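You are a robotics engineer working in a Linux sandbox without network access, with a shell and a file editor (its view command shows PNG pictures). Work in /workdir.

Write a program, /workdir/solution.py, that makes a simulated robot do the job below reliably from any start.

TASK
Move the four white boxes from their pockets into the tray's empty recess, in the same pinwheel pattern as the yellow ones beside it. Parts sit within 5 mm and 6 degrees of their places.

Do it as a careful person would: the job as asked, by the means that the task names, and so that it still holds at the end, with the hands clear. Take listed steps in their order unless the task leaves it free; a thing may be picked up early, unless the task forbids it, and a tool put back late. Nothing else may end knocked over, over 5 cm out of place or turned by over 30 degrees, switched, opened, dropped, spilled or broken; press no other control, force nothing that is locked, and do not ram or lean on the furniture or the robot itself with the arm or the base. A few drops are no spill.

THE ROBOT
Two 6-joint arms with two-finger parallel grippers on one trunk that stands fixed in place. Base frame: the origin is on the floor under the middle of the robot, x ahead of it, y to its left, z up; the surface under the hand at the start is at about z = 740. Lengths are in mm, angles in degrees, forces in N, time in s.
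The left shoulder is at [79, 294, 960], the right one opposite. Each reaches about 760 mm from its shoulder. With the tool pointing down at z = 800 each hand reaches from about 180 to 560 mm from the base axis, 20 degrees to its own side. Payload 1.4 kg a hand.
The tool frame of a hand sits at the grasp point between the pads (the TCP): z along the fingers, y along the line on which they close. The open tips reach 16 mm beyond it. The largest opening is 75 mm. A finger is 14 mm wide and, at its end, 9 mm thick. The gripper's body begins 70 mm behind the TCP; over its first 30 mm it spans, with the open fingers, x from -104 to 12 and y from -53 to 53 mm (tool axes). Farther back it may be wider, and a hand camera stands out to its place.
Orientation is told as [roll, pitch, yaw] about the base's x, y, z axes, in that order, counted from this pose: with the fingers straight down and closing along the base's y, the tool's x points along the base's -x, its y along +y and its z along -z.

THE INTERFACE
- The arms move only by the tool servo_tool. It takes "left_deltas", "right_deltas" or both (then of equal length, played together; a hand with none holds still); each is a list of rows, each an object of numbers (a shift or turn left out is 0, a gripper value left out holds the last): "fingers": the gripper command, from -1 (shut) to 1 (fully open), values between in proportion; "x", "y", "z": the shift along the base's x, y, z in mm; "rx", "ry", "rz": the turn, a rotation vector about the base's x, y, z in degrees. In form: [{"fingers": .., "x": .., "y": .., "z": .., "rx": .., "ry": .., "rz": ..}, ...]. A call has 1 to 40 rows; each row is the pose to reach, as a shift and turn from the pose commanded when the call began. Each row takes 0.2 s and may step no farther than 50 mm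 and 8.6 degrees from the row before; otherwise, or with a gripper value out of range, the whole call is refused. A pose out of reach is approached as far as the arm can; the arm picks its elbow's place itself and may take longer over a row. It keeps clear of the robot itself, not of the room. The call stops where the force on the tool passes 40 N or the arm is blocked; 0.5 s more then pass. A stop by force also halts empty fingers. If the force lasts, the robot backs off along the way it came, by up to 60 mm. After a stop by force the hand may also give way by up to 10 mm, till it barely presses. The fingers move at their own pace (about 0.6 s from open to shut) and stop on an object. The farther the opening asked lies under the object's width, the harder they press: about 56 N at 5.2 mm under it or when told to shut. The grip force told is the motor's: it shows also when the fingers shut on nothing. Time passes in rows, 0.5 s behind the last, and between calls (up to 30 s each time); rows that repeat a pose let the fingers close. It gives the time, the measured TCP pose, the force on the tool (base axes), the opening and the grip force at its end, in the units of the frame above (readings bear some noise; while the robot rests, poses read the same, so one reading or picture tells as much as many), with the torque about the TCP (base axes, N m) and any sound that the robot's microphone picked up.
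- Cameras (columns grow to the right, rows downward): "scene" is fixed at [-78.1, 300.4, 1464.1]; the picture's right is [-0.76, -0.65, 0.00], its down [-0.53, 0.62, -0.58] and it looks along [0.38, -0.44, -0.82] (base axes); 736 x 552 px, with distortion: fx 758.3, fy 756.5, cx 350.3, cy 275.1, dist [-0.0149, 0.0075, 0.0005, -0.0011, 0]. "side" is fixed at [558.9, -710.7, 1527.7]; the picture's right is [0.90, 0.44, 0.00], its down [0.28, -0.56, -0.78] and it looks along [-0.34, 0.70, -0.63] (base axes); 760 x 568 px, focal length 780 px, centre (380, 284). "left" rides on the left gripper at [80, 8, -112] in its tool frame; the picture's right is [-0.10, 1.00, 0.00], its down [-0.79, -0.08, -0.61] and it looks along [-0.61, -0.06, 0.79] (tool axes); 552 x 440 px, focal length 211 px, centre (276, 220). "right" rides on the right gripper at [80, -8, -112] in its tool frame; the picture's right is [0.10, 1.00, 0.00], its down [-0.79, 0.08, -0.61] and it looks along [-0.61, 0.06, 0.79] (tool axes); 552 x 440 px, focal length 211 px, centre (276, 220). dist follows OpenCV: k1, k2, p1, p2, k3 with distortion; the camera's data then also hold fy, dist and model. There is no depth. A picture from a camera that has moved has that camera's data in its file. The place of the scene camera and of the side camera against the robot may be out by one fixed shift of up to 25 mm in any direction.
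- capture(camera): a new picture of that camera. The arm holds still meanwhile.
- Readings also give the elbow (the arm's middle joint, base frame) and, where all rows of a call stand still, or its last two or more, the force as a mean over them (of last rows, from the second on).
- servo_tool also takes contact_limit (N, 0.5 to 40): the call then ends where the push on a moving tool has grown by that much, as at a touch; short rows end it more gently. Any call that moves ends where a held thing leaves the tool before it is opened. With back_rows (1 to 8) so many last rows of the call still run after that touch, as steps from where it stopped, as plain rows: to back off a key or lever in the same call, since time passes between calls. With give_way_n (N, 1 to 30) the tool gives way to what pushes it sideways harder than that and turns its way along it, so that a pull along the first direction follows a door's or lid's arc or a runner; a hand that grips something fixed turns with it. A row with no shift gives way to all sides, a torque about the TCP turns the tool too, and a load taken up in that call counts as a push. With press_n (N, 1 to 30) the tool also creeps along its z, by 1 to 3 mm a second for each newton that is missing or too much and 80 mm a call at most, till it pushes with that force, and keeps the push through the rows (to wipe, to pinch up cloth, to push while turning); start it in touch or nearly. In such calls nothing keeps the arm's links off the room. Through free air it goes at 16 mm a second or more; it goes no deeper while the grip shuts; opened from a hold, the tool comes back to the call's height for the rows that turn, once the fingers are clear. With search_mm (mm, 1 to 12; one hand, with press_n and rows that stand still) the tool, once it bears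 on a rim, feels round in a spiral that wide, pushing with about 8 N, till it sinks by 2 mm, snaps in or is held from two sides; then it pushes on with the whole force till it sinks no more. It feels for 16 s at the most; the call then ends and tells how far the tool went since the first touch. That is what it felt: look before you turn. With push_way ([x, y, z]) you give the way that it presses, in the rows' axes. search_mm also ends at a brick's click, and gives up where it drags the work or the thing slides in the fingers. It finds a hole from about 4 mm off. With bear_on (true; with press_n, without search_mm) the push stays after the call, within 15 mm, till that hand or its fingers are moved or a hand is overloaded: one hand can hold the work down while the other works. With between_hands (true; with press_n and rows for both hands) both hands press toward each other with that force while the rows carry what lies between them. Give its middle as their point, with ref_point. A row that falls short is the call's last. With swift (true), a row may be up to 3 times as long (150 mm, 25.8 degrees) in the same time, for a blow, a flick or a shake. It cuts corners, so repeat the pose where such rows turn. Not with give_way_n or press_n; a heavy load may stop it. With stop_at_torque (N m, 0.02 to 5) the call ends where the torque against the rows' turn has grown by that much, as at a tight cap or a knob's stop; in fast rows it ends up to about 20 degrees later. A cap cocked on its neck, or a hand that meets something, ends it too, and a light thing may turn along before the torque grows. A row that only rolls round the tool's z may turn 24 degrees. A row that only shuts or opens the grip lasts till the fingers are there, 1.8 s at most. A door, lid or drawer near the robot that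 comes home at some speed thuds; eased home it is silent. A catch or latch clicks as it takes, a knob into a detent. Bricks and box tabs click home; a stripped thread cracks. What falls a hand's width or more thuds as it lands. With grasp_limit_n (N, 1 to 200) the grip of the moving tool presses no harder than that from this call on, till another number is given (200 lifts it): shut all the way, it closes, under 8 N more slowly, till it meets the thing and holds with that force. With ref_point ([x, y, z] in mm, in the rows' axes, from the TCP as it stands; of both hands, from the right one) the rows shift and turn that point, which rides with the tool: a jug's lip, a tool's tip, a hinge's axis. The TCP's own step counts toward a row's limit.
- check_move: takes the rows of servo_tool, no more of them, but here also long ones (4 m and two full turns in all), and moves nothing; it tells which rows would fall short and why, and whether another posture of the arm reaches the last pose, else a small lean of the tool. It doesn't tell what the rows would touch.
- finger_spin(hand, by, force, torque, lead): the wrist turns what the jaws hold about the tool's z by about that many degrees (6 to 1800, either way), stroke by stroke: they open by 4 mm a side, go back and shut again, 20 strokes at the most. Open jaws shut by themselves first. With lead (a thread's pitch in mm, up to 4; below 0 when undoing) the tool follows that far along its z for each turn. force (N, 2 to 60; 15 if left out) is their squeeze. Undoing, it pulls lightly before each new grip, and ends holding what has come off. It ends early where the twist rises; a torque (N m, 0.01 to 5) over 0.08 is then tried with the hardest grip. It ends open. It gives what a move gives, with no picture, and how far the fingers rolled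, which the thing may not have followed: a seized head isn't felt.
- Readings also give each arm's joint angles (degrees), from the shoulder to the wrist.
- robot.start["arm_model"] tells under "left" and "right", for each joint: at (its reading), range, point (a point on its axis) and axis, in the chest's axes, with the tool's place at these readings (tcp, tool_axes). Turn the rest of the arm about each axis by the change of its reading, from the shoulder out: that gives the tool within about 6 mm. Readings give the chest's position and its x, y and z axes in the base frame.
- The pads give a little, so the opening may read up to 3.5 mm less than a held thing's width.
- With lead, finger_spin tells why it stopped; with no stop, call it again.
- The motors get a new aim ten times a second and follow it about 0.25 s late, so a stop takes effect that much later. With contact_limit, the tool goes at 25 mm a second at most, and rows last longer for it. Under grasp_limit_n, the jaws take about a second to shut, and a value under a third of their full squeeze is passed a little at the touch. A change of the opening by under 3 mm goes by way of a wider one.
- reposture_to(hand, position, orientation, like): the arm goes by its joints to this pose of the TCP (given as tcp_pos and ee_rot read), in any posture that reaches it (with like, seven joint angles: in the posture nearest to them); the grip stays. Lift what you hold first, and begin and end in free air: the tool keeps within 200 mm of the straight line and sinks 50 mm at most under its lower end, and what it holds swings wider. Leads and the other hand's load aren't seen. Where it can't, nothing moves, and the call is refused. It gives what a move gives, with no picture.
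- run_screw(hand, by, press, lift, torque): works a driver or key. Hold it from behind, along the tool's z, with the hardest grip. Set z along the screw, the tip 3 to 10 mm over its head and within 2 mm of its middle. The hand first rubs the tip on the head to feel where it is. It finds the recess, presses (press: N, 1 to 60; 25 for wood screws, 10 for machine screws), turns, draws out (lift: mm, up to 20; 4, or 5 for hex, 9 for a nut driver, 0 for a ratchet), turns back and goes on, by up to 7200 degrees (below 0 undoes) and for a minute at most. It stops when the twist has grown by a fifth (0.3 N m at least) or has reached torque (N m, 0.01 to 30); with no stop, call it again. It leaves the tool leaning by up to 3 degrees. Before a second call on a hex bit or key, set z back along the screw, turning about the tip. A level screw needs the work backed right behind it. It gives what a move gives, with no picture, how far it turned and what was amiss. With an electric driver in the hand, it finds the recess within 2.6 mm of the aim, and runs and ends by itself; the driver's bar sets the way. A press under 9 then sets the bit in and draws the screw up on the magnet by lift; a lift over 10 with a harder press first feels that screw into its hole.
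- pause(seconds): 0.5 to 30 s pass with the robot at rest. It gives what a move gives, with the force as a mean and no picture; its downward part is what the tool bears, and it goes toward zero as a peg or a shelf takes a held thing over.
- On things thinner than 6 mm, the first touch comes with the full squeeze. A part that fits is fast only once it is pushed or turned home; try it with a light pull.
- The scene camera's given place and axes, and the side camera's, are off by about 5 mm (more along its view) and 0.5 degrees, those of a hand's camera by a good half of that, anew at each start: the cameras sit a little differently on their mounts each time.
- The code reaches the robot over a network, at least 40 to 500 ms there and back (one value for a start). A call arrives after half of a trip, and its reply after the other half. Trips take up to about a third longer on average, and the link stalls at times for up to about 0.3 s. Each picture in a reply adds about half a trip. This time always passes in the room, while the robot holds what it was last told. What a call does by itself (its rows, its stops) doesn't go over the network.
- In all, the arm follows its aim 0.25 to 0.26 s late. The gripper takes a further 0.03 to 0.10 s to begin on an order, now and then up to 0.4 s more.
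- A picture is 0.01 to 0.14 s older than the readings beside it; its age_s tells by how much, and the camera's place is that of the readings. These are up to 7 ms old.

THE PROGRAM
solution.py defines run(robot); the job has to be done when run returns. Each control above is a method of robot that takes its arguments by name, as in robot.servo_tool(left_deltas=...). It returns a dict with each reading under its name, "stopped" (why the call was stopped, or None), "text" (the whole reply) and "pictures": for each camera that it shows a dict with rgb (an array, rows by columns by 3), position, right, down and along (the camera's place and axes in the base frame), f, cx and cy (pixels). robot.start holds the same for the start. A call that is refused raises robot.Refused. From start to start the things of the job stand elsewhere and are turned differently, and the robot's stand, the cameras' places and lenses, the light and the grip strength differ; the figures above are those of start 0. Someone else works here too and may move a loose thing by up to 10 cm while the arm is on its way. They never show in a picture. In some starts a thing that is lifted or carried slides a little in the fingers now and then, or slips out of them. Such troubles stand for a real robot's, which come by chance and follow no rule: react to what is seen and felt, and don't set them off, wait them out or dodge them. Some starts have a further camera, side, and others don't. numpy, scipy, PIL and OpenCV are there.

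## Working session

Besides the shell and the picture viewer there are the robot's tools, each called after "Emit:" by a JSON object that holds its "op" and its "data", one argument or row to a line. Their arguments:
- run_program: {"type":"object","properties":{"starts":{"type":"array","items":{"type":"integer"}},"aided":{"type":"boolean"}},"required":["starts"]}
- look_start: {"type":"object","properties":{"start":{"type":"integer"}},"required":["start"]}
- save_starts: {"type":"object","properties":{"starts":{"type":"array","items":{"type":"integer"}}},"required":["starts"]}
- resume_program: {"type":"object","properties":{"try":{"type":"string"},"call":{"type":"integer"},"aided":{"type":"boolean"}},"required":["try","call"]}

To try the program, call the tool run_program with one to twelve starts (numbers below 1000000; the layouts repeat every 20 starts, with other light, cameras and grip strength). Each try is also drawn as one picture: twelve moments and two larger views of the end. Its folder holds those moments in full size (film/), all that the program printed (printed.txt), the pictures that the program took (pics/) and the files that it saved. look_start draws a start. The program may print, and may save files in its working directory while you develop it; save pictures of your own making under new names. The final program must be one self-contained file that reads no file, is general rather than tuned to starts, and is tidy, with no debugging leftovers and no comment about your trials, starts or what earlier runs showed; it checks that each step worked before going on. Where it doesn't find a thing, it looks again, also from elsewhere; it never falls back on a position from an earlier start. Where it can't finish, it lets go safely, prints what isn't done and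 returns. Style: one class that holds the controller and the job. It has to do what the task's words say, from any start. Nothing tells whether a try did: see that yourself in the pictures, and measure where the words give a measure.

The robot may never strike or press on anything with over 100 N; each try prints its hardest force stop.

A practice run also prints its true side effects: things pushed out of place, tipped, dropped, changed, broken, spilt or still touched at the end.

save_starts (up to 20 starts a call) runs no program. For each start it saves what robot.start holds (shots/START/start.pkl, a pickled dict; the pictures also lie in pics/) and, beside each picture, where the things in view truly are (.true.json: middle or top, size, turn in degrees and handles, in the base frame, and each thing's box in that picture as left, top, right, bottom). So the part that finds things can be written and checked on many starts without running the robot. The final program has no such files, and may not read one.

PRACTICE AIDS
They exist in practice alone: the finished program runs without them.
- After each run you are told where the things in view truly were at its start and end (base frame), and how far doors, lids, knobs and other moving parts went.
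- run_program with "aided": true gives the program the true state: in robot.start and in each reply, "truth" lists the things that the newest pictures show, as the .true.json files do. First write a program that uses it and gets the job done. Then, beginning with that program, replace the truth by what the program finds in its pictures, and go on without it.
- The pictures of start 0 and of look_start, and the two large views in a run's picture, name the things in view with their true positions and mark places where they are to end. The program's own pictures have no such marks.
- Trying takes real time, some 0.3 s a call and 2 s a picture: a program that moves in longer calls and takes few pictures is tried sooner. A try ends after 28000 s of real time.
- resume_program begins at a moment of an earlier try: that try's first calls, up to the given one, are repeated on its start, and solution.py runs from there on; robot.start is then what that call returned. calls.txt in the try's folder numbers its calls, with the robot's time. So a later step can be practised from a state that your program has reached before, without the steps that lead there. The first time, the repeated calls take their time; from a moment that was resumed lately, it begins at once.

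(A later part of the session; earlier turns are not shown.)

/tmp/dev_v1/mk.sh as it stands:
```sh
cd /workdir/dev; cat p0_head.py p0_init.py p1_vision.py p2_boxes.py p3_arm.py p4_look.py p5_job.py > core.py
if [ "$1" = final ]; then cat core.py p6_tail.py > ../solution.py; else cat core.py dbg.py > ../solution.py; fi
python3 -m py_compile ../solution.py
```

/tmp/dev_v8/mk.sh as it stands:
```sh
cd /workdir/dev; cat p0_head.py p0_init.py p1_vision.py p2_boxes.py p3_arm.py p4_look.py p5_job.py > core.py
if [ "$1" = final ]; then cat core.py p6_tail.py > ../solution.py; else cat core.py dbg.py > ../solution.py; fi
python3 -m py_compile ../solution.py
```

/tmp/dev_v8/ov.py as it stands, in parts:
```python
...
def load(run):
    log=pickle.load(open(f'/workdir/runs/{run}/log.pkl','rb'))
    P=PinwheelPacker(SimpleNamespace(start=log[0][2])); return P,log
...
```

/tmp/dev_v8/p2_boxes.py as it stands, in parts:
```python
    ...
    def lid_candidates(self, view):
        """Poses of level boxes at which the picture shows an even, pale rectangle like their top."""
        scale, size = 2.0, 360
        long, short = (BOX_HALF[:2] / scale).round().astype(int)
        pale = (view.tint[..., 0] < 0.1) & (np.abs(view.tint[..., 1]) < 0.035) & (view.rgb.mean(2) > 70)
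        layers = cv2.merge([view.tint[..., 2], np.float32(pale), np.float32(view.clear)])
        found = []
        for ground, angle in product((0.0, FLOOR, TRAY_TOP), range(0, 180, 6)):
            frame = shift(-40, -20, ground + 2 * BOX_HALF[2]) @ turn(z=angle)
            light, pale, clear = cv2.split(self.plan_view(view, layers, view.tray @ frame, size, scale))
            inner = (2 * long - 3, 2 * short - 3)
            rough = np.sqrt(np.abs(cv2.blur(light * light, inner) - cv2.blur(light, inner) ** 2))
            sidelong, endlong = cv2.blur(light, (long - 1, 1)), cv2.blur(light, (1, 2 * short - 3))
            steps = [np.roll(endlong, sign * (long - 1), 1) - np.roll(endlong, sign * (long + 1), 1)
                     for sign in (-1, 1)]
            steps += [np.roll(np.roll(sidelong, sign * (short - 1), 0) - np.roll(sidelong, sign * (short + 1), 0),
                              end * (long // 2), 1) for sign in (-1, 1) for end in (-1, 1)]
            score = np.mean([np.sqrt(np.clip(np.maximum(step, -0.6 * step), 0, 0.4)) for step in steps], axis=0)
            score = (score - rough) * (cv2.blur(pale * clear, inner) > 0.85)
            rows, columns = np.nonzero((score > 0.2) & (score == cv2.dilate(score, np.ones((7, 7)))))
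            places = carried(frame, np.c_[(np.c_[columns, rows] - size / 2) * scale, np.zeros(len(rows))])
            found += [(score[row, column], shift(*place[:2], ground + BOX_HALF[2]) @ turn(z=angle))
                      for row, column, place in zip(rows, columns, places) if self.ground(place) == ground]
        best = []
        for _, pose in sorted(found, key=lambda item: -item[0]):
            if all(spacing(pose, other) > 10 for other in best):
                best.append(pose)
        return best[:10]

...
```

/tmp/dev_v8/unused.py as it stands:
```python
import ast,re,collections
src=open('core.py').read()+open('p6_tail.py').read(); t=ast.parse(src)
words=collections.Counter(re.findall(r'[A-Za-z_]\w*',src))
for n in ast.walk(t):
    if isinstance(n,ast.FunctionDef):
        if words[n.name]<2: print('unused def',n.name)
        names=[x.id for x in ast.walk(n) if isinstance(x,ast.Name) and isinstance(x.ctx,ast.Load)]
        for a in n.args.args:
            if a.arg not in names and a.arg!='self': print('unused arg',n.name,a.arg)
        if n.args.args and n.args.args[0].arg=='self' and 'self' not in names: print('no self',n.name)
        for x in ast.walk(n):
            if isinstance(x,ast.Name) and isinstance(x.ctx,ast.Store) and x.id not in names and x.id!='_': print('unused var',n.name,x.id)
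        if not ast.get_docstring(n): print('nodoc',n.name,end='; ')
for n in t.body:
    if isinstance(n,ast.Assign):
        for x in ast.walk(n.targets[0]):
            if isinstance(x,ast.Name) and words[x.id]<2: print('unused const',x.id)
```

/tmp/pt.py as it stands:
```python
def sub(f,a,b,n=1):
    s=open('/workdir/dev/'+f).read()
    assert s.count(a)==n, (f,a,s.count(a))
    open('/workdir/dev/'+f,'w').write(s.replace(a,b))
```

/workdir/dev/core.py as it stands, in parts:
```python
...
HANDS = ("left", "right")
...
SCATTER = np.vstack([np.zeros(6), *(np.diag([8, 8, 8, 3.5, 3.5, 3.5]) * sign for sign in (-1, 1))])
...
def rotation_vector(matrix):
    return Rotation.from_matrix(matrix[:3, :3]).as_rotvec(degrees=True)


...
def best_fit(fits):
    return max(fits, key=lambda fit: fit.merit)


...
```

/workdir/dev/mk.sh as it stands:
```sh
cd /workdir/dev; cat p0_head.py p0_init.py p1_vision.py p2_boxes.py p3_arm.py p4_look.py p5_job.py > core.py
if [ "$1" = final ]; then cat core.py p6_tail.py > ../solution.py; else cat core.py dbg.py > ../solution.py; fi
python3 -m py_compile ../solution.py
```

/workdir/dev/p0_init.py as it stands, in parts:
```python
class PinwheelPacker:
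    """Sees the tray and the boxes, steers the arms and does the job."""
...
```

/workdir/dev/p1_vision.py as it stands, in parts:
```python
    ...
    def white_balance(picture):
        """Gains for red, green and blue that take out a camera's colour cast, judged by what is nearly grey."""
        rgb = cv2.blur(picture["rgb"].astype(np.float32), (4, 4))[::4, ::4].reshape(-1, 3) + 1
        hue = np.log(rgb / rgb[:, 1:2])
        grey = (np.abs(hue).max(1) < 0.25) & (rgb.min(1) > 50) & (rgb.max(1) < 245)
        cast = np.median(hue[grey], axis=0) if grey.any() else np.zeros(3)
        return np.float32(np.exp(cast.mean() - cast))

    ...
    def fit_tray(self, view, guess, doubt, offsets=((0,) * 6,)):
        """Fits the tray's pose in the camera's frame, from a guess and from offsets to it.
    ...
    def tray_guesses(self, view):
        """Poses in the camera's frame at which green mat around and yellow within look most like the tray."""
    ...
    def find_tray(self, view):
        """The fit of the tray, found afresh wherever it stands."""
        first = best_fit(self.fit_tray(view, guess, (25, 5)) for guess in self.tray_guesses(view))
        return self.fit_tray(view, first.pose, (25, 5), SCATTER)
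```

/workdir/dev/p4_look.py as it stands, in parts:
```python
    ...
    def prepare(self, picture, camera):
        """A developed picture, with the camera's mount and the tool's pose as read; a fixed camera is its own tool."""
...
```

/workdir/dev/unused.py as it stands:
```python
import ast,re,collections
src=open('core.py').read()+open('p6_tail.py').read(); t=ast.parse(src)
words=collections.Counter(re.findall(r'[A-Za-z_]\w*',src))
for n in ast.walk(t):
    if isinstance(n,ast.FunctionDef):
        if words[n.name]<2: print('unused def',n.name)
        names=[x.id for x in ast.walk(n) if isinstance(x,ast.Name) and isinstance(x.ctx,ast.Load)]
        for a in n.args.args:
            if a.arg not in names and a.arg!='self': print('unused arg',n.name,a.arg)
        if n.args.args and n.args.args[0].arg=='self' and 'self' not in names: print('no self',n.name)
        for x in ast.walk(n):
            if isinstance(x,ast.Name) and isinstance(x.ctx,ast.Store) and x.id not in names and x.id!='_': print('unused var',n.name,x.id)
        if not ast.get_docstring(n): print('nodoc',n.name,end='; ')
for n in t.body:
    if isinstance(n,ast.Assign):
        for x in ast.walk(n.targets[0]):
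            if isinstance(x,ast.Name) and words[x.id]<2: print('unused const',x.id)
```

View /tmp/ov.png

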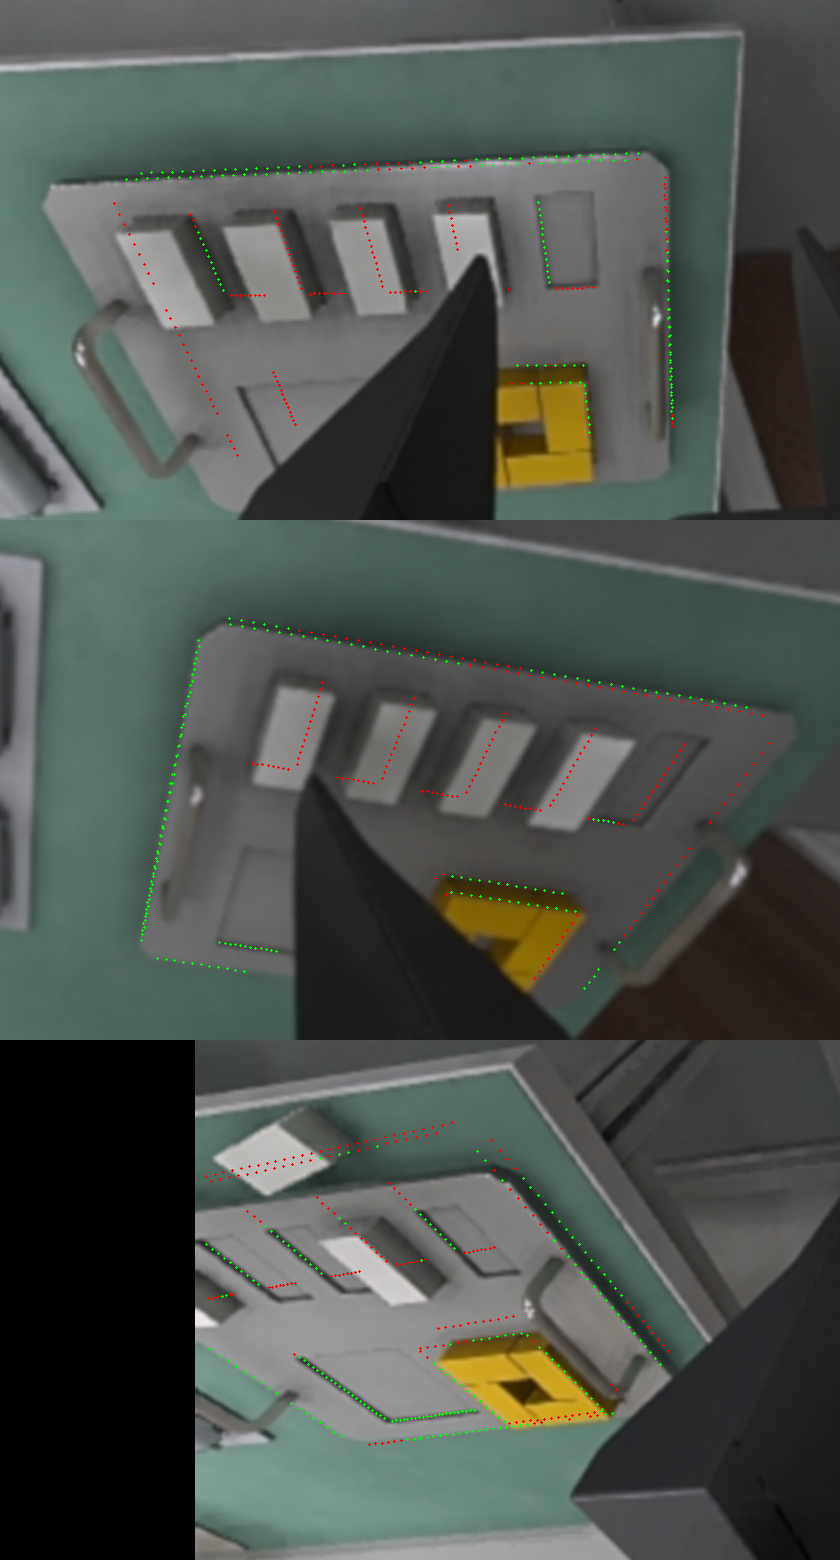

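```bash
cd /workdir/dev; export OMP_NUM_THREADS=1 OPENBLAS_NUM_THREADS=1
cat > t46.py <<'E'
from t40 import *
import time
np.set_printoptions(precision=1,suppress=True,linewidth=200)
for a in sys.argv[1:]:
    s,c=a.split(':'); st=pickle.load(open(f'/workdir/shots/{s}/start.pkl','rb')); P=PinwheelPacker(SimpleNamespace(start=st))
    v=P.prepare(st['pictures'][c],c)
    def show(tag,f): T=v.tool_read@v.mount@f.pose; print(a,tag,f'{f.share:.2f}',f.count,T[:3,3],rotation_vector(T),f'{time.process_time()-t:.1f}s')
    t=time.process_time(); G=P.tray_guesses(v)
    for g in G: T=v.tool_read@v.mount@g; print('   guess',T[:3,3],rotation_vector(T))
    first=best_fit(P.fit_tray(v,g,(25,5)) for g in G); show('first',first)
    f=P.fit_tray(v,first.pose,(25,5),SCATTER); show('scatter',f)
    f2=P.fit_tray(v,f.pose,(25,5),SCATTER); show('again',f2)
    f2=P.fit_tray(v,f.pose,(25,5),SCATTER*2); show('x2',f2)
    f2=P.fit_tray(v,G[0],(25,5),SCATTER); show('guess scatter',f2)
    f2=P.fit_tray(v,G[0],(25,5),SCATTER*2); show('guess x2',f2)
E
python3 t46.py 410:left 410:right 419:left
```

```text
   guess [ 428.2 -137.6  746.4] [-0.   0.1  0. ]
   guess [ 485.  -163.5  746.3] [ 0.   0.1 48. ]
   guess [ 439.1 -569.7  746.4] [  0.1   0.  174. ]
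410:left first 0.53 164 [ 436.5 -132.4  738.3] [ 3.5 -5.5 -2.4] 0.7s
410:left scatter 0.49 149 [ 437.1 -132.7  738.4] [ 3.4 -6.6 -2.4] 2.3s
410:left again 0.47 142 [ 443.  -132.7  733.1] [  4.3 -13.1  -1.6] 4.0s
410:left x2 0.47 142 [ 443.  -132.7  733. ] [  4.3 -13.1  -1.6] 5.8s
410:left guess scatter 0.59 166 [ 423.4 -157.4  761.4] [-4.  -3.7 -3.9] 7.4s
410:left guess x2 0.73 204 [ 426.  -133.6  757.8] [-3.8 -3.9 -3.9] 9.1s
   guess [441.8 -63.2 739.2] [-0.1  0.  -6. ]
   guess [563.6 -59.  739.1] [-0.   0.1 90. ]
   guess [513.9 -86.1 739.2] [-0.   0.1 54. ]
410:right first 0.37 132 [442.7 -64.1 740.7] [ 0.4 -2.1 -4. ] 0.5s
410:right scatter 0.49 175 [443.4 -79.  739.5] [ 4.2 -4.2 -2.7] 2.6s
410:right again 0.76 274 [436.8 -80.6 748.4] [ 2.9 -1.  -2.4] 4.6s
410:right x2 0.76 274 [436.8 -80.6 748.4] [ 2.9 -1.  -2.4] 6.5s
410:right guess scatter 0.45 167 [449.9 -79.7 720.9] [-2.6 -5.9 -3.5] 8.4s
410:right guess x2 0.45 166 [451. -78. 720.] [ 0.2 -8.3 -3.2] 10.4s
   guess [471.6  -8.2 737.6] [-0.  0.  6.]
   guess [566.8 137.6 737.5] [  -0.   -0. -174.]
   guess [599.9  51.2 737.5] [  0.   0. 120.]
419:left first 0.35 119 [429.5 -24.2 727.2] [1.7 2.4 4.2] 0.4s
419:left scatter 0.52 188 [468.  -16.7 728.9] [2.3 1.  7. ] 2.3s
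419:left again 0.89 313 [487.8 -29.  718.9] [1.1 3.6 3. ] 4.1s
419:left x2 0.89 313 [487.8 -29.  718.9] [1.1 3.6 3. ] 6.0s
419:left guess scatter 0.36 124 [430.9 -26.3 725.7] [1.7 2.1 4.4] 8.0s
419:left guess x2 0.51 185 [468.2 -16.3 729.1] [2.3 1.2 6.8] 10.4s
```

```bash
cd /tmp; cat > /tmp/patch18.py <<'E'
from pt import sub
sub('p1_vision.py','''        first = best_fit(self.fit_tray(view, guess, (25, 5)) for guess in self.tray_guesses(view))
        return self.fit_tray(view, first.pose, (25, 5), SCATTER)
''','''        guesses, doubt = self.tray_guesses(view), (25, 5)
        first = best_fit(self.fit_tray(view, guess, doubt) for guess in guesses)
        fit = self.fit_tray(view, first.pose, doubt, SCATTER)
        if fit.share < 0.68:
            fit = best_fit([fit, *(self.fit_tray(view, start, doubt, 2 * SCATTER) for start in (fit.pose, guesses[0]))])
        return fit
''')
sub('p2_boxes.py','(view.rgb.mean(2) > 70)','(view.rgb.mean(2) > 55)')
E
python3 patch18.py; cd /workdir/dev; sh mk.sh final; export OMP_NUM_THREADS=1 OPENBLAS_NUM_THREADS=1
cat > t47.py <<'E'
from t40 import *
import os
W={(s,c):w for s,c,w in pickle.load(open('/tmp/whites.pkl','rb'))}
R=[]
for s in sorted(map(int,os.listdir('/workdir/shots'))):
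    st=pickle.load(open(f'/workdir/shots/{s}/start.pkl','rb'))
    T=json.load(open(f'/workdir/shots/{s}/pics/000_scene.true.json'))['things']; ty=[t for t in T if t['name']=='pallet tray'][0]['centre'][1]
    for c in HANDS:
        g=st['pictures'][c]['rgb'].astype(np.float32).mean(2)
        hp=g-cv2.GaussianBlur(g,(0,0),2); noise=np.median(np.abs(hp[(g>80)&(g<200)]))*1.48
        def grad(x): return np.hypot(cv2.Sobel(x,-1,1,0),cv2.Sobel(x,-1,0,1))
        a,b=grad(cv2.GaussianBlur(g,(0,0),.5)),grad(cv2.GaussianBlur(g,(0,0),2.5)); m=b>np.percentile(b,99.3)
        gains=PinwheelPacker.white_balance(st['pictures'][c])
        R.append((s,c,ty,np.percentile(g,97),noise,np.percentile(a[m],90)/np.percentile(b[m],90),np.log(gains[0]/gains[1]),np.log(gains[2]/gains[1]),(g>250).mean()))
for i,n in enumerate(('level','noise','sharp','r','b','sat'),3):
    S=sorted(R,key=lambda r:r[i]); print(n,'median %.2f'%S[len(S)//2][i])
    for part in (S[:6],S[-6:]): print('   ',' '.join(f'{r[0]}{r[1][0]}(y{r[2]:.0f}):{r[i]:.2f}' for r in part))
E
python3 t47.py
```

```text
level median 196.00
    203l(y10):101.00 14l(y10):137.67 11l(y110):143.33 17l(y60):146.33 15l(y110):147.33 208l(y-40):148.33
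    15r(y110):243.67 202r(y60):246.33 0r(y110):253.00 212r(y110):253.67 427r(y-40):254.00 9r(y-90):255.00
noise median 1.36
    203l(y10):0.89 412l(y110):1.05 15l(y110):1.05 422l(y60):1.09 419l(y-40):1.09 434l(y10):1.10
    0r(y110):1.63 12r(y110):1.64 212r(y110):1.70 427r(y-40):1.77 436r(y110):1.79 9r(y-90):2.30
sharp median 2.78
    203l(y10):2.02 408l(y-40):2.12 15l(y110):2.14 208r(y-40):2.15 400r(y110):2.20 409r(y-90):2.20
    406l(y-40):3.31 412r(y110):3.31 10l(y-90):3.33 421r(y10):3.34 10r(y-90):3.38 18r(y-40):3.43
r median 0.01
    400r(y110):-0.09 209r(y-90):-0.07 434r(y10):-0.06 210l(y-90):-0.06 18r(y-40):-0.05 407l(y-40):-0.05
    420r(y110):0.08 437l(y60):0.09 218r(y-40):0.10 400l(y110):0.10 411r(y110):0.11 1008r(y-40):0.15
b median 0.06
    411r(y110):-0.03 432l(y110):-0.02 432r(y110):-0.02 218r(y-40):-0.01 424r(y-40):-0.01 419l(y-40):-0.01
    402l(y60):0.13 400r(y110):0.13 208l(y-40):0.13 418l(y-40):0.13 210r(y-90):0.14 210l(y-90):0.15
sat median 0.00
    3r(y10):0.00 4r(y-40):0.00 5r(y-40):0.00 7l(y-40):0.00 7r(y-40):0.00 9l(y-90):0.00
    215r(y110):0.02 202r(y60):0.02 0r(y110):0.04 212r(y110):0.04 427r(y-40):0.05 9r(y-90):0.06
```

```bash
cd /workdir/dev; sh mk.sh; cat br.sh; cat tr.sh
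```

```text
# brief traces: br.sh RUN...
for r in "$@"; do echo "== $r"; grep -e " plan " -e " push " -e SETBACK -e NOBOX -e FOLLOW -e INJECT -e Traceback -e " new" /workdir/runs/$r/trace.txt | awk '!($2=="new" && $1<12)' | sed 's/\[ /[/g; s/ true / T/; s/\.[0-9]\([] ]\)/\1/g; s/ -0/ 0/g' | cut -c1-150; done
# usage: tr.sh RUN [from] [to] [all]
f=/workdir/runs/$1/trace.txt
if [ "$4" = all ]; then cat $f; else grep -v -e " look" -e " mv " $f; fi | awk -v a=${2:-0} -v b=${3:-9999} '$1>=a && $1<=b' | sed 's/\[ /[/g; s/strain/s/; s/ true / T/' | cut -c1-200
```

Emit:
{"op": "run_program", "data": {
  "starts": [1008,410,427,208,400,203],
  "aided": true
}}

```text
start 1008: the program ran to its end; ended at 340 s after 181 calls; force stops 0; side effects: none; picture: runs/029_start1008/film.png
truly, at the start (base frame, mm): pallet box middle [305.0, 12.0, 758.0], turned -90.0 degrees; pallet box middle [230.0, -17.0, 751.0], turned -12.0 degrees; pallet box middle [305.0, -92.0, 758.0], turned -90.0 degrees; pallet box middle [305.0, -144.0, 758.0], turned -90.0 degrees; pallet box middle [418.0, 53.0, 758.0], turned 90.0 degrees; pallet box middle [403.0, 10.0, 758.0], turned 180.0 degrees; pallet box middle [461.0, 38.0, 758.0], turned 0.0 degrees; pallet box middle [446.0, -5.0, 758.0], turned -90.0 degrees; pallet tray middle [377.0, -40.0, 767.0], turned -90.0 degrees; steel roller middle [305.0, -308.0, 757.0], turned -90.0 degrees; steel roller middle [305.0, -356.0, 757.0], turned -90.0 degrees; steel roller middle [429.0, -308.0, 757.0], turned -90.0 degrees; brake roller middle [305.0, -404.0, 757.0], turned -90.0 degrees; steel roller middle [429.0, -356.0, 757.0], turned -90.0 degrees; brake roller middle [429.0, -404.0, 757.0], turned -90.0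 degrees; steel roller middle [305.0, -452.0, 757.0], turned -90.0 degrees
truly, at the end (base frame, mm): pallet box middle [402.0, -120.0, 758.0], turned 0.0 degrees; pallet box middle [444.0, -131.0, 758.0], turned 90.0 degrees; pallet box middle [460.0, -88.0, 758.0], turned 180.0 degrees; pallet box middle [416.0, -77.0, 758.0], turned -90.0 degrees; steel roller middle [305.0, -356.0, 757.0], turned -90.0 degrees; steel roller middle [305.0, -308.0, 757.0], turned -90.0 degrees; brake roller middle [305.0, -404.0, 757.0], turned -90.0 degrees; steel roller middle [305.0, -452.0, 757.0], turned -90.0 degrees; steel roller middle [429.0, -356.0, 757.0], turned -90.0 degrees; steel roller middle [429.0, -308.0, 757.0], turned -90.0 degrees; brake roller middle [429.0, -404.0, 757.0], turned -90.0 degrees; pallet tray middle [377.0, -40.0, 767.0], turned -90.0 degrees; pallet box middle [418.0, 53.0, 758.0], turned 90.0 degrees; pallet box middle [461.0, 38.0, 758.0], turned 0.0 degrees; pallet box middle [403.0, 10.0, 758.0], turned 180.0 degrees; pallet box middle [446.0, -5.0, 758.0], turned -90.0 degrees
Setback: the box slipped out of the fingers
Done: the four white boxes sit in the recess.

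start 410: the program ran to its end; ended at 258 s after 175 calls; force stops 0; side effects: none; picture: runs/029_start410/film.png
truly, at the start (base frame, mm): pallet box middle [355.0, -38.0, 758.0], turned -90.0 degrees; pallet box middle [355.0, -90.0, 758.0], turned -90.0 degrees; pallet box middle [355.0, -142.0, 758.0], turned -90.0 degrees; pallet box middle [355.0, -194.0, 758.0], turned -90.0 degrees; steel roller middle [355.0, -358.0, 757.0], turned -90.0 degrees; steel roller middle [355.0, -406.0, 757.0], turned -90.0 degrees; pallet box middle [453.0, -40.0, 758.0], turned -180.0 degrees; pallet box middle [468.0, 3.0, 758.0], turned 90.0 degrees; brake roller middle [355.0, -454.0, 757.0], turned -90.0 degrees; pallet tray middle [427.0, -90.0, 767.0], turned -90.0 degrees; steel roller middle [479.0, -358.0, 757.0], turned -90.0 degrees; steel roller middle [479.0, -406.0, 757.0], turned -90.0 degrees; pallet box middle [496.0, -55.0, 758.0], turned -90.0 degrees; pallet box middle [511.0, -12.0, 758.0], turned 0.0 degrees; steel roller middle [355.0, -502.0, 757.0], turned -90.0 degrees; brake roller middle [479.0, -454.0, 757.0], turned -90.0 degrees
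truly, at the end (base frame, mm): pallet box middle [496.0, -184.0, 758.0], turned -90.0 degrees; pallet box middle [452.0, -170.0, 758.0], turned 0.0 degrees; pallet box middle [512.0, -142.0, 758.0], turned 0.0 degrees; pallet box middle [469.0, -127.0, 758.0], turned -89.0 degrees; steel roller middle [355.0, -358.0, 757.0], turned -90.0 degrees; steel roller middle [355.0, -406.0, 757.0], turned -90.0 degrees; brake roller middle [355.0, -454.0, 757.0], turned -90.0 degrees; steel roller middle [355.0, -502.0, 757.0], turned -90.0 degrees; steel roller middle [479.0, -358.0, 757.0], turned -90.0 degrees; steel roller middle [479.0, -406.0, 757.0], turned -90.0 degrees; brake roller middle [479.0, -454.0, 757.0], turned -90.0 degrees; pallet tray middle [427.0, -90.0, 767.0], turned -90.0 degrees; pallet box middle [453.0, -40.0, 758.0], turned 180.0 degrees; pallet box middle [468.0, 3.0, 758.0], turned 90.0 degrees; pallet box middle [496.0, -55.0, 758.0], turned -90.0 degrees
Done: the four white boxes sit in the recess.

start 427: the program ran to its end; ended at 244 s after 170 calls; force stops 0; side effects: none; picture: runs/029_start427/film.png
truly, at the start (base frame, mm): pallet box middle [305.0, 12.0, 758.0], turned -90.0 degrees; pallet box middle [237.0, -35.0, 751.0], turned -4.0 degrees; pallet box middle [305.0, -92.0, 758.0], turned -90.0 degrees; pallet box middle [257.0, -243.0, 751.0], turned 60.0 degrees; steel roller middle [305.0, -308.0, 757.0], turned -90.0 degrees; steel roller middle [305.0, -356.0, 757.0], turned -90.0 degrees; pallet box middle [403.0, 10.0, 758.0], turned 180.0 degrees; pallet tray middle [377.0, -40.0, 767.0], turned -90.0 degrees; brake roller middle [305.0, -404.0, 757.0], turned -90.0 degrees; steel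 roller middle [429.0, -308.0, 757.0], turned -90.0 degrees; pallet box middle [418.0, 53.0, 758.0], turned 90.0 degrees; steel roller middle [429.0, -356.0, 757.0], turned -90.0 degrees; pallet box middle [446.0, -5.0, 758.0], turned -90.0 degrees; steel roller middle [305.0, -452.0, 757.0], turned -90.0 degrees; pallet box middle [461.0, 38.0, 758.0], turned 0.0 degrees; brake roller middle [429.0, -404.0, 757.0], turned -90.0 degrees
truly, at the end (base frame, mm): pallet box middle [444.0, -130.0, 758.0], turned -90.0 degrees; pallet box middle [416.0, -78.0, 758.0], turned 90.0 degrees; pallet box middle [460.0, -88.0, 758.0], turned 180.0 degrees; pallet box middle [402.0, -120.0, 758.0], turned 0.0 degrees; steel roller middle [305.0, -356.0, 757.0], turned -90.0 degrees; steel roller middle [305.0, -308.0, 757.0], turned -90.0 degrees; brake roller middle [305.0, -404.0, 757.0], turned -90.0 degrees; steel roller middle [305.0, -452.0, 757.0], turned -90.0 degrees; steel roller middle [429.0, -356.0, 757.0], turned -90.0 degrees; steel roller middle [429.0, -308.0, 757.0], turned -90.0 degrees; brake roller middle [429.0, -404.0, 757.0], turned -90.0 degrees; pallet tray middle [377.0, -40.0, 767.0], turned -90.0 degrees; pallet box middle [418.0, 53.0, 758.0], turned 90.0 degrees; pallet box middle [461.0, 38.0, 758.0], turned 0.0 degrees; pallet box middle [403.0, 10.0, 758.0], turned 180.0 degrees; door lever middle [722.0, 361.0, 1021.0], turned to -0.0 degrees (shut 0.0, open 40.0)
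truly, parts that move: door lever turns from 0 (shut) to 40 (open) degrees: -0 at the start, -0 to -0 on the way, -0 at the end
Done: the four white boxes sit in the recess.

start 208: the program ran to its end; ended at 241 s after 177 calls; force stops 0; side effects: none; picture: runs/029_start208/film.png
truly, at the start (base frame, mm): pallet box middle [305.0, 12.0, 758.0], turned -90.0 degrees; pallet box middle [230.0, -17.0, 751.0], turned -12.0 degrees; pallet box middle [305.0, -92.0, 758.0], turned -90.0 degrees; pallet box middle [305.0, -144.0, 758.0], turned -90.0 degrees; steel roller middle [305.0, -308.0, 757.0], turned -90.0 degrees; pallet box middle [418.0, 53.0, 758.0], turned 90.0 degrees; pallet box middle [403.0, 10.0, 758.0], turned 180.0 degrees; steel roller middle [429.0, -308.0, 757.0], turned -90.0 degrees; steel roller middle [305.0, -356.0, 757.0], turned -90.0 degrees; steel roller middle [429.0, -356.0, 757.0], turned -90.0 degrees; pallet box middle [461.0, 38.0, 758.0], turned 0.0 degrees; pallet tray middle [377.0, -40.0, 767.0], turned -90.0 degrees; pallet box middle [446.0, -5.0, 758.0], turned -90.0 degrees; brake roller middle [305.0, -404.0, 757.0], turned -90.0 degrees; brake roller middle [429.0, -404.0, 757.0], turned -90.0 degrees; steel roller middle [305.0, -452.0, 757.0], turned -90.0 degrees
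truly, at the end (base frame, mm): pallet box middle [444.0, -131.0, 758.0], turned -90.0 degrees; pallet box middle [402.0, -120.0, 758.0], turned 0.0 degrees; pallet box middle [460.0, -88.0, 758.0], turned 180.0 degrees; pallet box middle [416.0, -77.0, 758.0], turned -90.0 degrees; steel roller middle [305.0, -356.0, 757.0], turned -90.0 degrees; steel roller middle [305.0, -308.0, 757.0], turned -90.0 degrees; brake roller middle [305.0, -404.0, 757.0], turned -90.0 degrees; steel roller middle [305.0, -452.0, 757.0], turned -90.0 degrees; steel roller middle [429.0, -356.0, 757.0], turned -90.0 degrees; steel roller middle [429.0, -308.0, 757.0], turned -90.0 degrees; brake roller middle [429.0, -404.0, 757.0], turned -90.0 degrees; pallet tray middle [377.0, -40.0, 767.0], turned -90.0 degrees; pallet box middle [418.0, 53.0, 758.0], turned 90.0 degrees; pallet box middle [461.0, 38.0, 758.0], turned 0.0 degrees; pallet box middle [403.0, 10.0, 758.0], turned 180.0 degrees; pallet box middle [446.0, -5.0, 758.0], turned -90.0 degrees
Done: the four white boxes sit in the recess.

start 400: the program ran to its end; ended at 331 s after 197 calls; force stops 0; side effects: none; picture: runs/029_start400/film.png
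truly, at the start (base frame, mm): pallet box middle [305.0, 162.0, 758.0], turned -90.0 degrees; pallet box middle [305.0, 110.0, 758.0], turned -90.0 degrees; pallet box middle [305.0, 58.0, 758.0], turned -90.0 degrees; pallet box middle [297.0, -88.0, 751.0], turned -116.0 degrees; pallet box middle [418.0, 203.0, 758.0], turned 90.0 degrees; pallet box middle [403.0, 160.0, 758.0], turned -180.0 degrees; pallet box middle [461.0, 188.0, 758.0], turned 0.0 degrees; pallet box middle [446.0, 146.0, 758.0], turned -90.0 degrees; pallet tray middle [377.0, 110.0, 767.0], turned -90.0 degrees; steel roller middle [305.0, -158.0, 757.0], turned -90.0 degrees; steel roller middle [305.0, -206.0, 757.0], turned -90.0 degrees; steel roller middle [429.0, -158.0, 757.0], turned -90.0 degrees; brake roller middle [305.0, -254.0, 757.0], turned -90.0 degrees; steel roller middle [429.0, -206.0, 757.0], turned -90.0 degrees; steel roller middle [305.0, -302.0, 757.0], turned -90.0 degrees; brake roller middle [429.0, -254.0, 757.0], turned -90.0 degrees
truly, at the end (base frame, mm): pallet box middle [405.0, 31.0, 758.0], turned 0.0 degrees; pallet box middle [448.0, 19.0, 758.0], turned -90.0 degrees; pallet box middle [419.0, 73.0, 758.0], turned -92.0 degrees; pallet box middle [461.0, 61.0, 758.0], turned -2.0 degrees; steel roller middle [305.0, -302.0, 757.0], turned -90.0 degrees; brake roller middle [305.0, -254.0, 757.0], turned -90.0 degrees; steel roller middle [305.0, -206.0, 757.0], turned -90.0 degrees; brake roller middle [429.0, -254.0, 757.0], turned -90.0 degrees; steel roller middle [305.0, -158.0, 757.0], turned -90.0 degrees; pallet box middle [418.0, 203.0, 758.0], turned 90.0 degrees; steel roller middle [429.0, -206.0, 757.0], turned -90.0 degrees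; pallet box middle [403.0, 160.0, 758.0], turned -180.0 degrees; pallet box middle [461.0, 188.0, 758.0], turned 0.0 degrees; steel roller middle [429.0, -158.0, 757.0], turned -90.0 degrees; pallet box middle [446.0, 146.0, 758.0], turned -90.0 degrees; pallet tray middle [377.0, 110.0, 767.0], turned -90.0 degrees
Setback: the box slipped out of the fingers
Setback: the box slipped out of the fingers
Setback: the box slipped out of the fingers
Done: the four white boxes sit in the recess.

start 203: the program ran to its end; ended at 259 s after 167 calls; force stops 0; side effects: none; picture: runs/029_start203/film.png
truly, at the start (base frame, mm): pallet box middle [355.0, 62.0, 758.0], turned -90.0 degrees; pallet box middle [355.0, 10.0, 758.0], turned -90.0 degrees; pallet box middle [355.0, -42.0, 758.0], turned -90.0 degrees; pallet box middle [355.0, -94.0, 758.0], turned -90.0 degrees; pallet box middle [468.0, 103.0, 758.0], turned 90.0 degrees; pallet box middle [453.0, 60.0, 758.0], turned -180.0 degrees; steel roller middle [355.0, -258.0, 757.0], turned -90.0 degrees; pallet tray middle [427.0, 10.0, 767.0], turned -90.0 degrees; pallet box middle [511.0, 88.0, 758.0], turned 0.0 degrees; pallet box middle [496.0, 46.0, 758.0], turned -90.0 degrees; steel roller middle [355.0, -306.0, 757.0], turned -90.0 degrees; steel roller middle [479.0, -258.0, 757.0], turned -90.0 degrees; brake roller middle [355.0, -354.0, 757.0], turned -90.0 degrees; steel roller middle [479.0, -306.0, 757.0], turned -90.0 degrees; steel roller middle [355.0, -402.0, 757.0], turned -90.0 degrees; brake roller middle [479.0, -354.0, 757.0], turned -90.0 degrees
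truly, at the end (base frame, mm): pallet box middle [495.0, -84.0, 758.0], turned -90.0 degrees; pallet box middle [453.0, -69.0, 758.0], turned -1.0 degrees; pallet box middle [512.0, -41.0, 758.0], turned 0.0 degrees; pallet box middle [469.0, -26.0, 758.0], turned -88.0 degrees; brake roller middle [355.0, -354.0, 757.0], turned -90.0 degrees; steel roller middle [355.0, -306.0, 757.0], turned -90.0 degrees; steel roller middle [355.0, -402.0, 757.0], turned -90.0 degrees; steel roller middle [355.0, -258.0, 757.0], turned -90.0 degrees; brake roller middle [479.0, -354.0, 757.0], turned -90.0 degrees; steel roller middle [479.0, -306.0, 757.0], turned -90.0 degrees; steel roller middle [479.0, -258.0, 757.0], turned -90.0 degrees; pallet box middle [468.0, 103.0, 758.0], turned 90.0 degrees; pallet box middle [453.0, 60.0, 758.0], turned -180.0 degrees; pallet box middle [511.0, 88.0, 758.0], turned 0.0 degrees; pallet box middle [496.0, 46.0, 758.0], turned -90.0 degrees; pallet tray middle [427.0, 10.0, 767.0], turned -90.0 degrees
Setback: the box slipped out of the fingers
While getting clear: the arm stopped: stopped in row 2 (right hand): the held thing left the tool; the commanded pose is now the measured one
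Done: the four white boxes sit in the recess.
```

```bash
cd /workdir/dev; sh mk.sh final; awk 'length>120' ../solution.py; python3 unused.py; python3 -m pyflakes ../solution.py 2>&1 | head; grep -n -i -e "open(" -e pickle -e truth -e "start [0-9]" -e trial ../solution.py; tail -8 ../solution.py; sed -n 168,196p ../solution.py; wc -l ../solution.py; cp ../solution.py final_v9.py; rm -rf /tmp/dev_v9; cp -r /workdir/dev /tmp/dev_v9; sh br.sh 029_start400 029_start203
```

```text
nodoc shift; nodoc turn; nodoc inverse; nodoc carried; nodoc heading; nodoc rotation_vector; nodoc tilt; nodoc corners; nodoc best_fit; nodoc run; unused def __init__
nodoc __init__; nodoc sample; nodoc beam; nodoc finger_outline; nodoc finger_edges; nodoc opening; nodoc nudge; nodoc set_fingers; nodoc park; nodoc capture; nodoc learn_error; nodoc unplaced; nodoc forget; nodoc best_push; nodoc take_costs; nodoc total; nodoc shown; nodoc stretched; nodoc apart; nodoc gripping; nodoc tool_at; nodoc step; nodoc hanging; nodoc tool_at; 
python3.13: No module named pyflakes
445:        trials = [self.fit(view, shift(z=depth) @ nominal, lambda eye: edges, nominal, [6, 6, 6, 0.2, 0.2, 0.2],
447:        arm.mount_fits.append(max(trials, key=lambda trial: trial.share))
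460:        trials = []
466:            trials.append(self.fit(view, start, self.tray_edges, guess, np.repeat(doubt, 3), (6, 4, 2.5, 1.5), pivot))
467:        return best_fit(trials)
            print("Done: the four white boxes sit in the recess.")
        else:
            filled = sum(self.occupant(slot) is not None for slot in self.slots)
            print(f"Not done: the last look showed {filled} of the four places in the recess filled.")


def run(robot):
    PinwheelPacker(robot).run()
        outward, along = sign * np.eye(2)[axis], np.eye(2)[1 - axis]
        centre = middle + outward * half[:2]
        yield centre - along * half[:2], centre + along * half[:2], outward


class Setback(Exception):
    """A step did not work out; the job goes on from a fresh look."""


class PinwheelPacker:
    """Sees the tray and the boxes, steers the arms and does the job."""

    def __init__(self, robot):
        self.robot = robot
        self.state = dict(robot.start)
        self.gains = {camera: self.white_balance(picture) for camera, picture in self.state["pictures"].items()}
        self.arms = {hand: self.arm_model(hand) for hand in HANDS}
        self.grips = self.list_grips()
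        self.pushers = self.list_pushers()
        self.hand = None
        self.tray = shift(400, 0, TABLE_Z)
        self.slots = []
        self.boxes = []
        self.lost_at = []
        self.held = None
        self.strain = np.zeros(3)
        self.failed_poses = []

    # ---- Pictures and edge fitting
1523 ../solution.py
== 029_start400
  3 plan left box [-79 -199 10 0 0 155] slot [83 -50 18 0 0 -90] grip [-0 -2 16 0 -15 90] 56 back 0 0 1 4.2s
 16 SETBACK the box slipped out of the fingers
 21 new [48 -63 17 0 0 104] 0.97 71 T[48 -63 18] 14 0
 21 plan left box [48 -63 17 0 0 104] slot [83 -50 18 0 0 -90] grip [-2 0 16 0 -15 0] 28 back 0 0 1 6.5s
 38 SETBACK the box slipped out of the fingers
 44 new [80 -56 17 -1 0 89] 0.95 76 T[80 -56 18] -1 0
 44 plan left box [-71 0 18 0 0 0] slot [69 -93 18 0 0 180] grip [-0 -2 16 0 -15 90] 56 back 0 0 1 4.0s
 79 plan left box [-71 -52 17 0 0 0] slot [26 -78 18 0 0 90] grip [0 2 16 0 -15 -90] 56 back 0 0 1 2.6s
 98 SETBACK the box slipped out of the fingers
105 new [-28 -63 22 1 1 45] 0.91 84 T[-28 -64 22] -44 0
105 plan left box [-71 52 18 0 0 0] slot [26 -78 18 0 0 90] grip [0 7 15 0 -40 -90] 56 back 0 1 1 1.8s
143 plan left box [-28 -63 22 1 1 45] slot [19 -35 23 0 0 0] grip [0 2 16 0 -15 -90] 56 back 21 1 0 1.1s
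176 push left axis 0 box [22 -38 19 0 3 0] way [-11 3 24 0 -15 -90] 0.0
== 029_start203
  3 plan right box [-71 1 18 3 0 0] slot [26 -78 18 0 0 90] grip [-2 0 16 0 -15 0] 28 back 0 0 1 4.2s
 17 SETBACK the box slipped out of the fingers
 18 SETBACK the arm stopped: stopped in row 2 (right hand): the held thing left the tool; the commanded pose is now the measured one
 23 new [31 -78 17 -1 0 95] 0.96 77 T[31 -78 18] 6 0
 23 plan right box [-71 53 18 1 0 0] slot [69 -93 18 0 0 180] grip [2 0 16 0 -15 180] 28 back 0 0 1 4.0s
 67 plan right box [-70 -52 18 -4 0 0] slot [83 -50 18 0 0 -90] grip [3 0 16 0 -20 180] 28 back 0 0 1 2.4s
117 plan right box [-71 -104 18 -2 0 0] slot [19 -35 23 0 0 0] grip [-0 -2 16 0 -15 90] 56 back 21 1 0 0.9s
147 push right axis 0 box [24 -36 20 1 3 0] way [-11 -3 24 0 -15 90] 0.0
```

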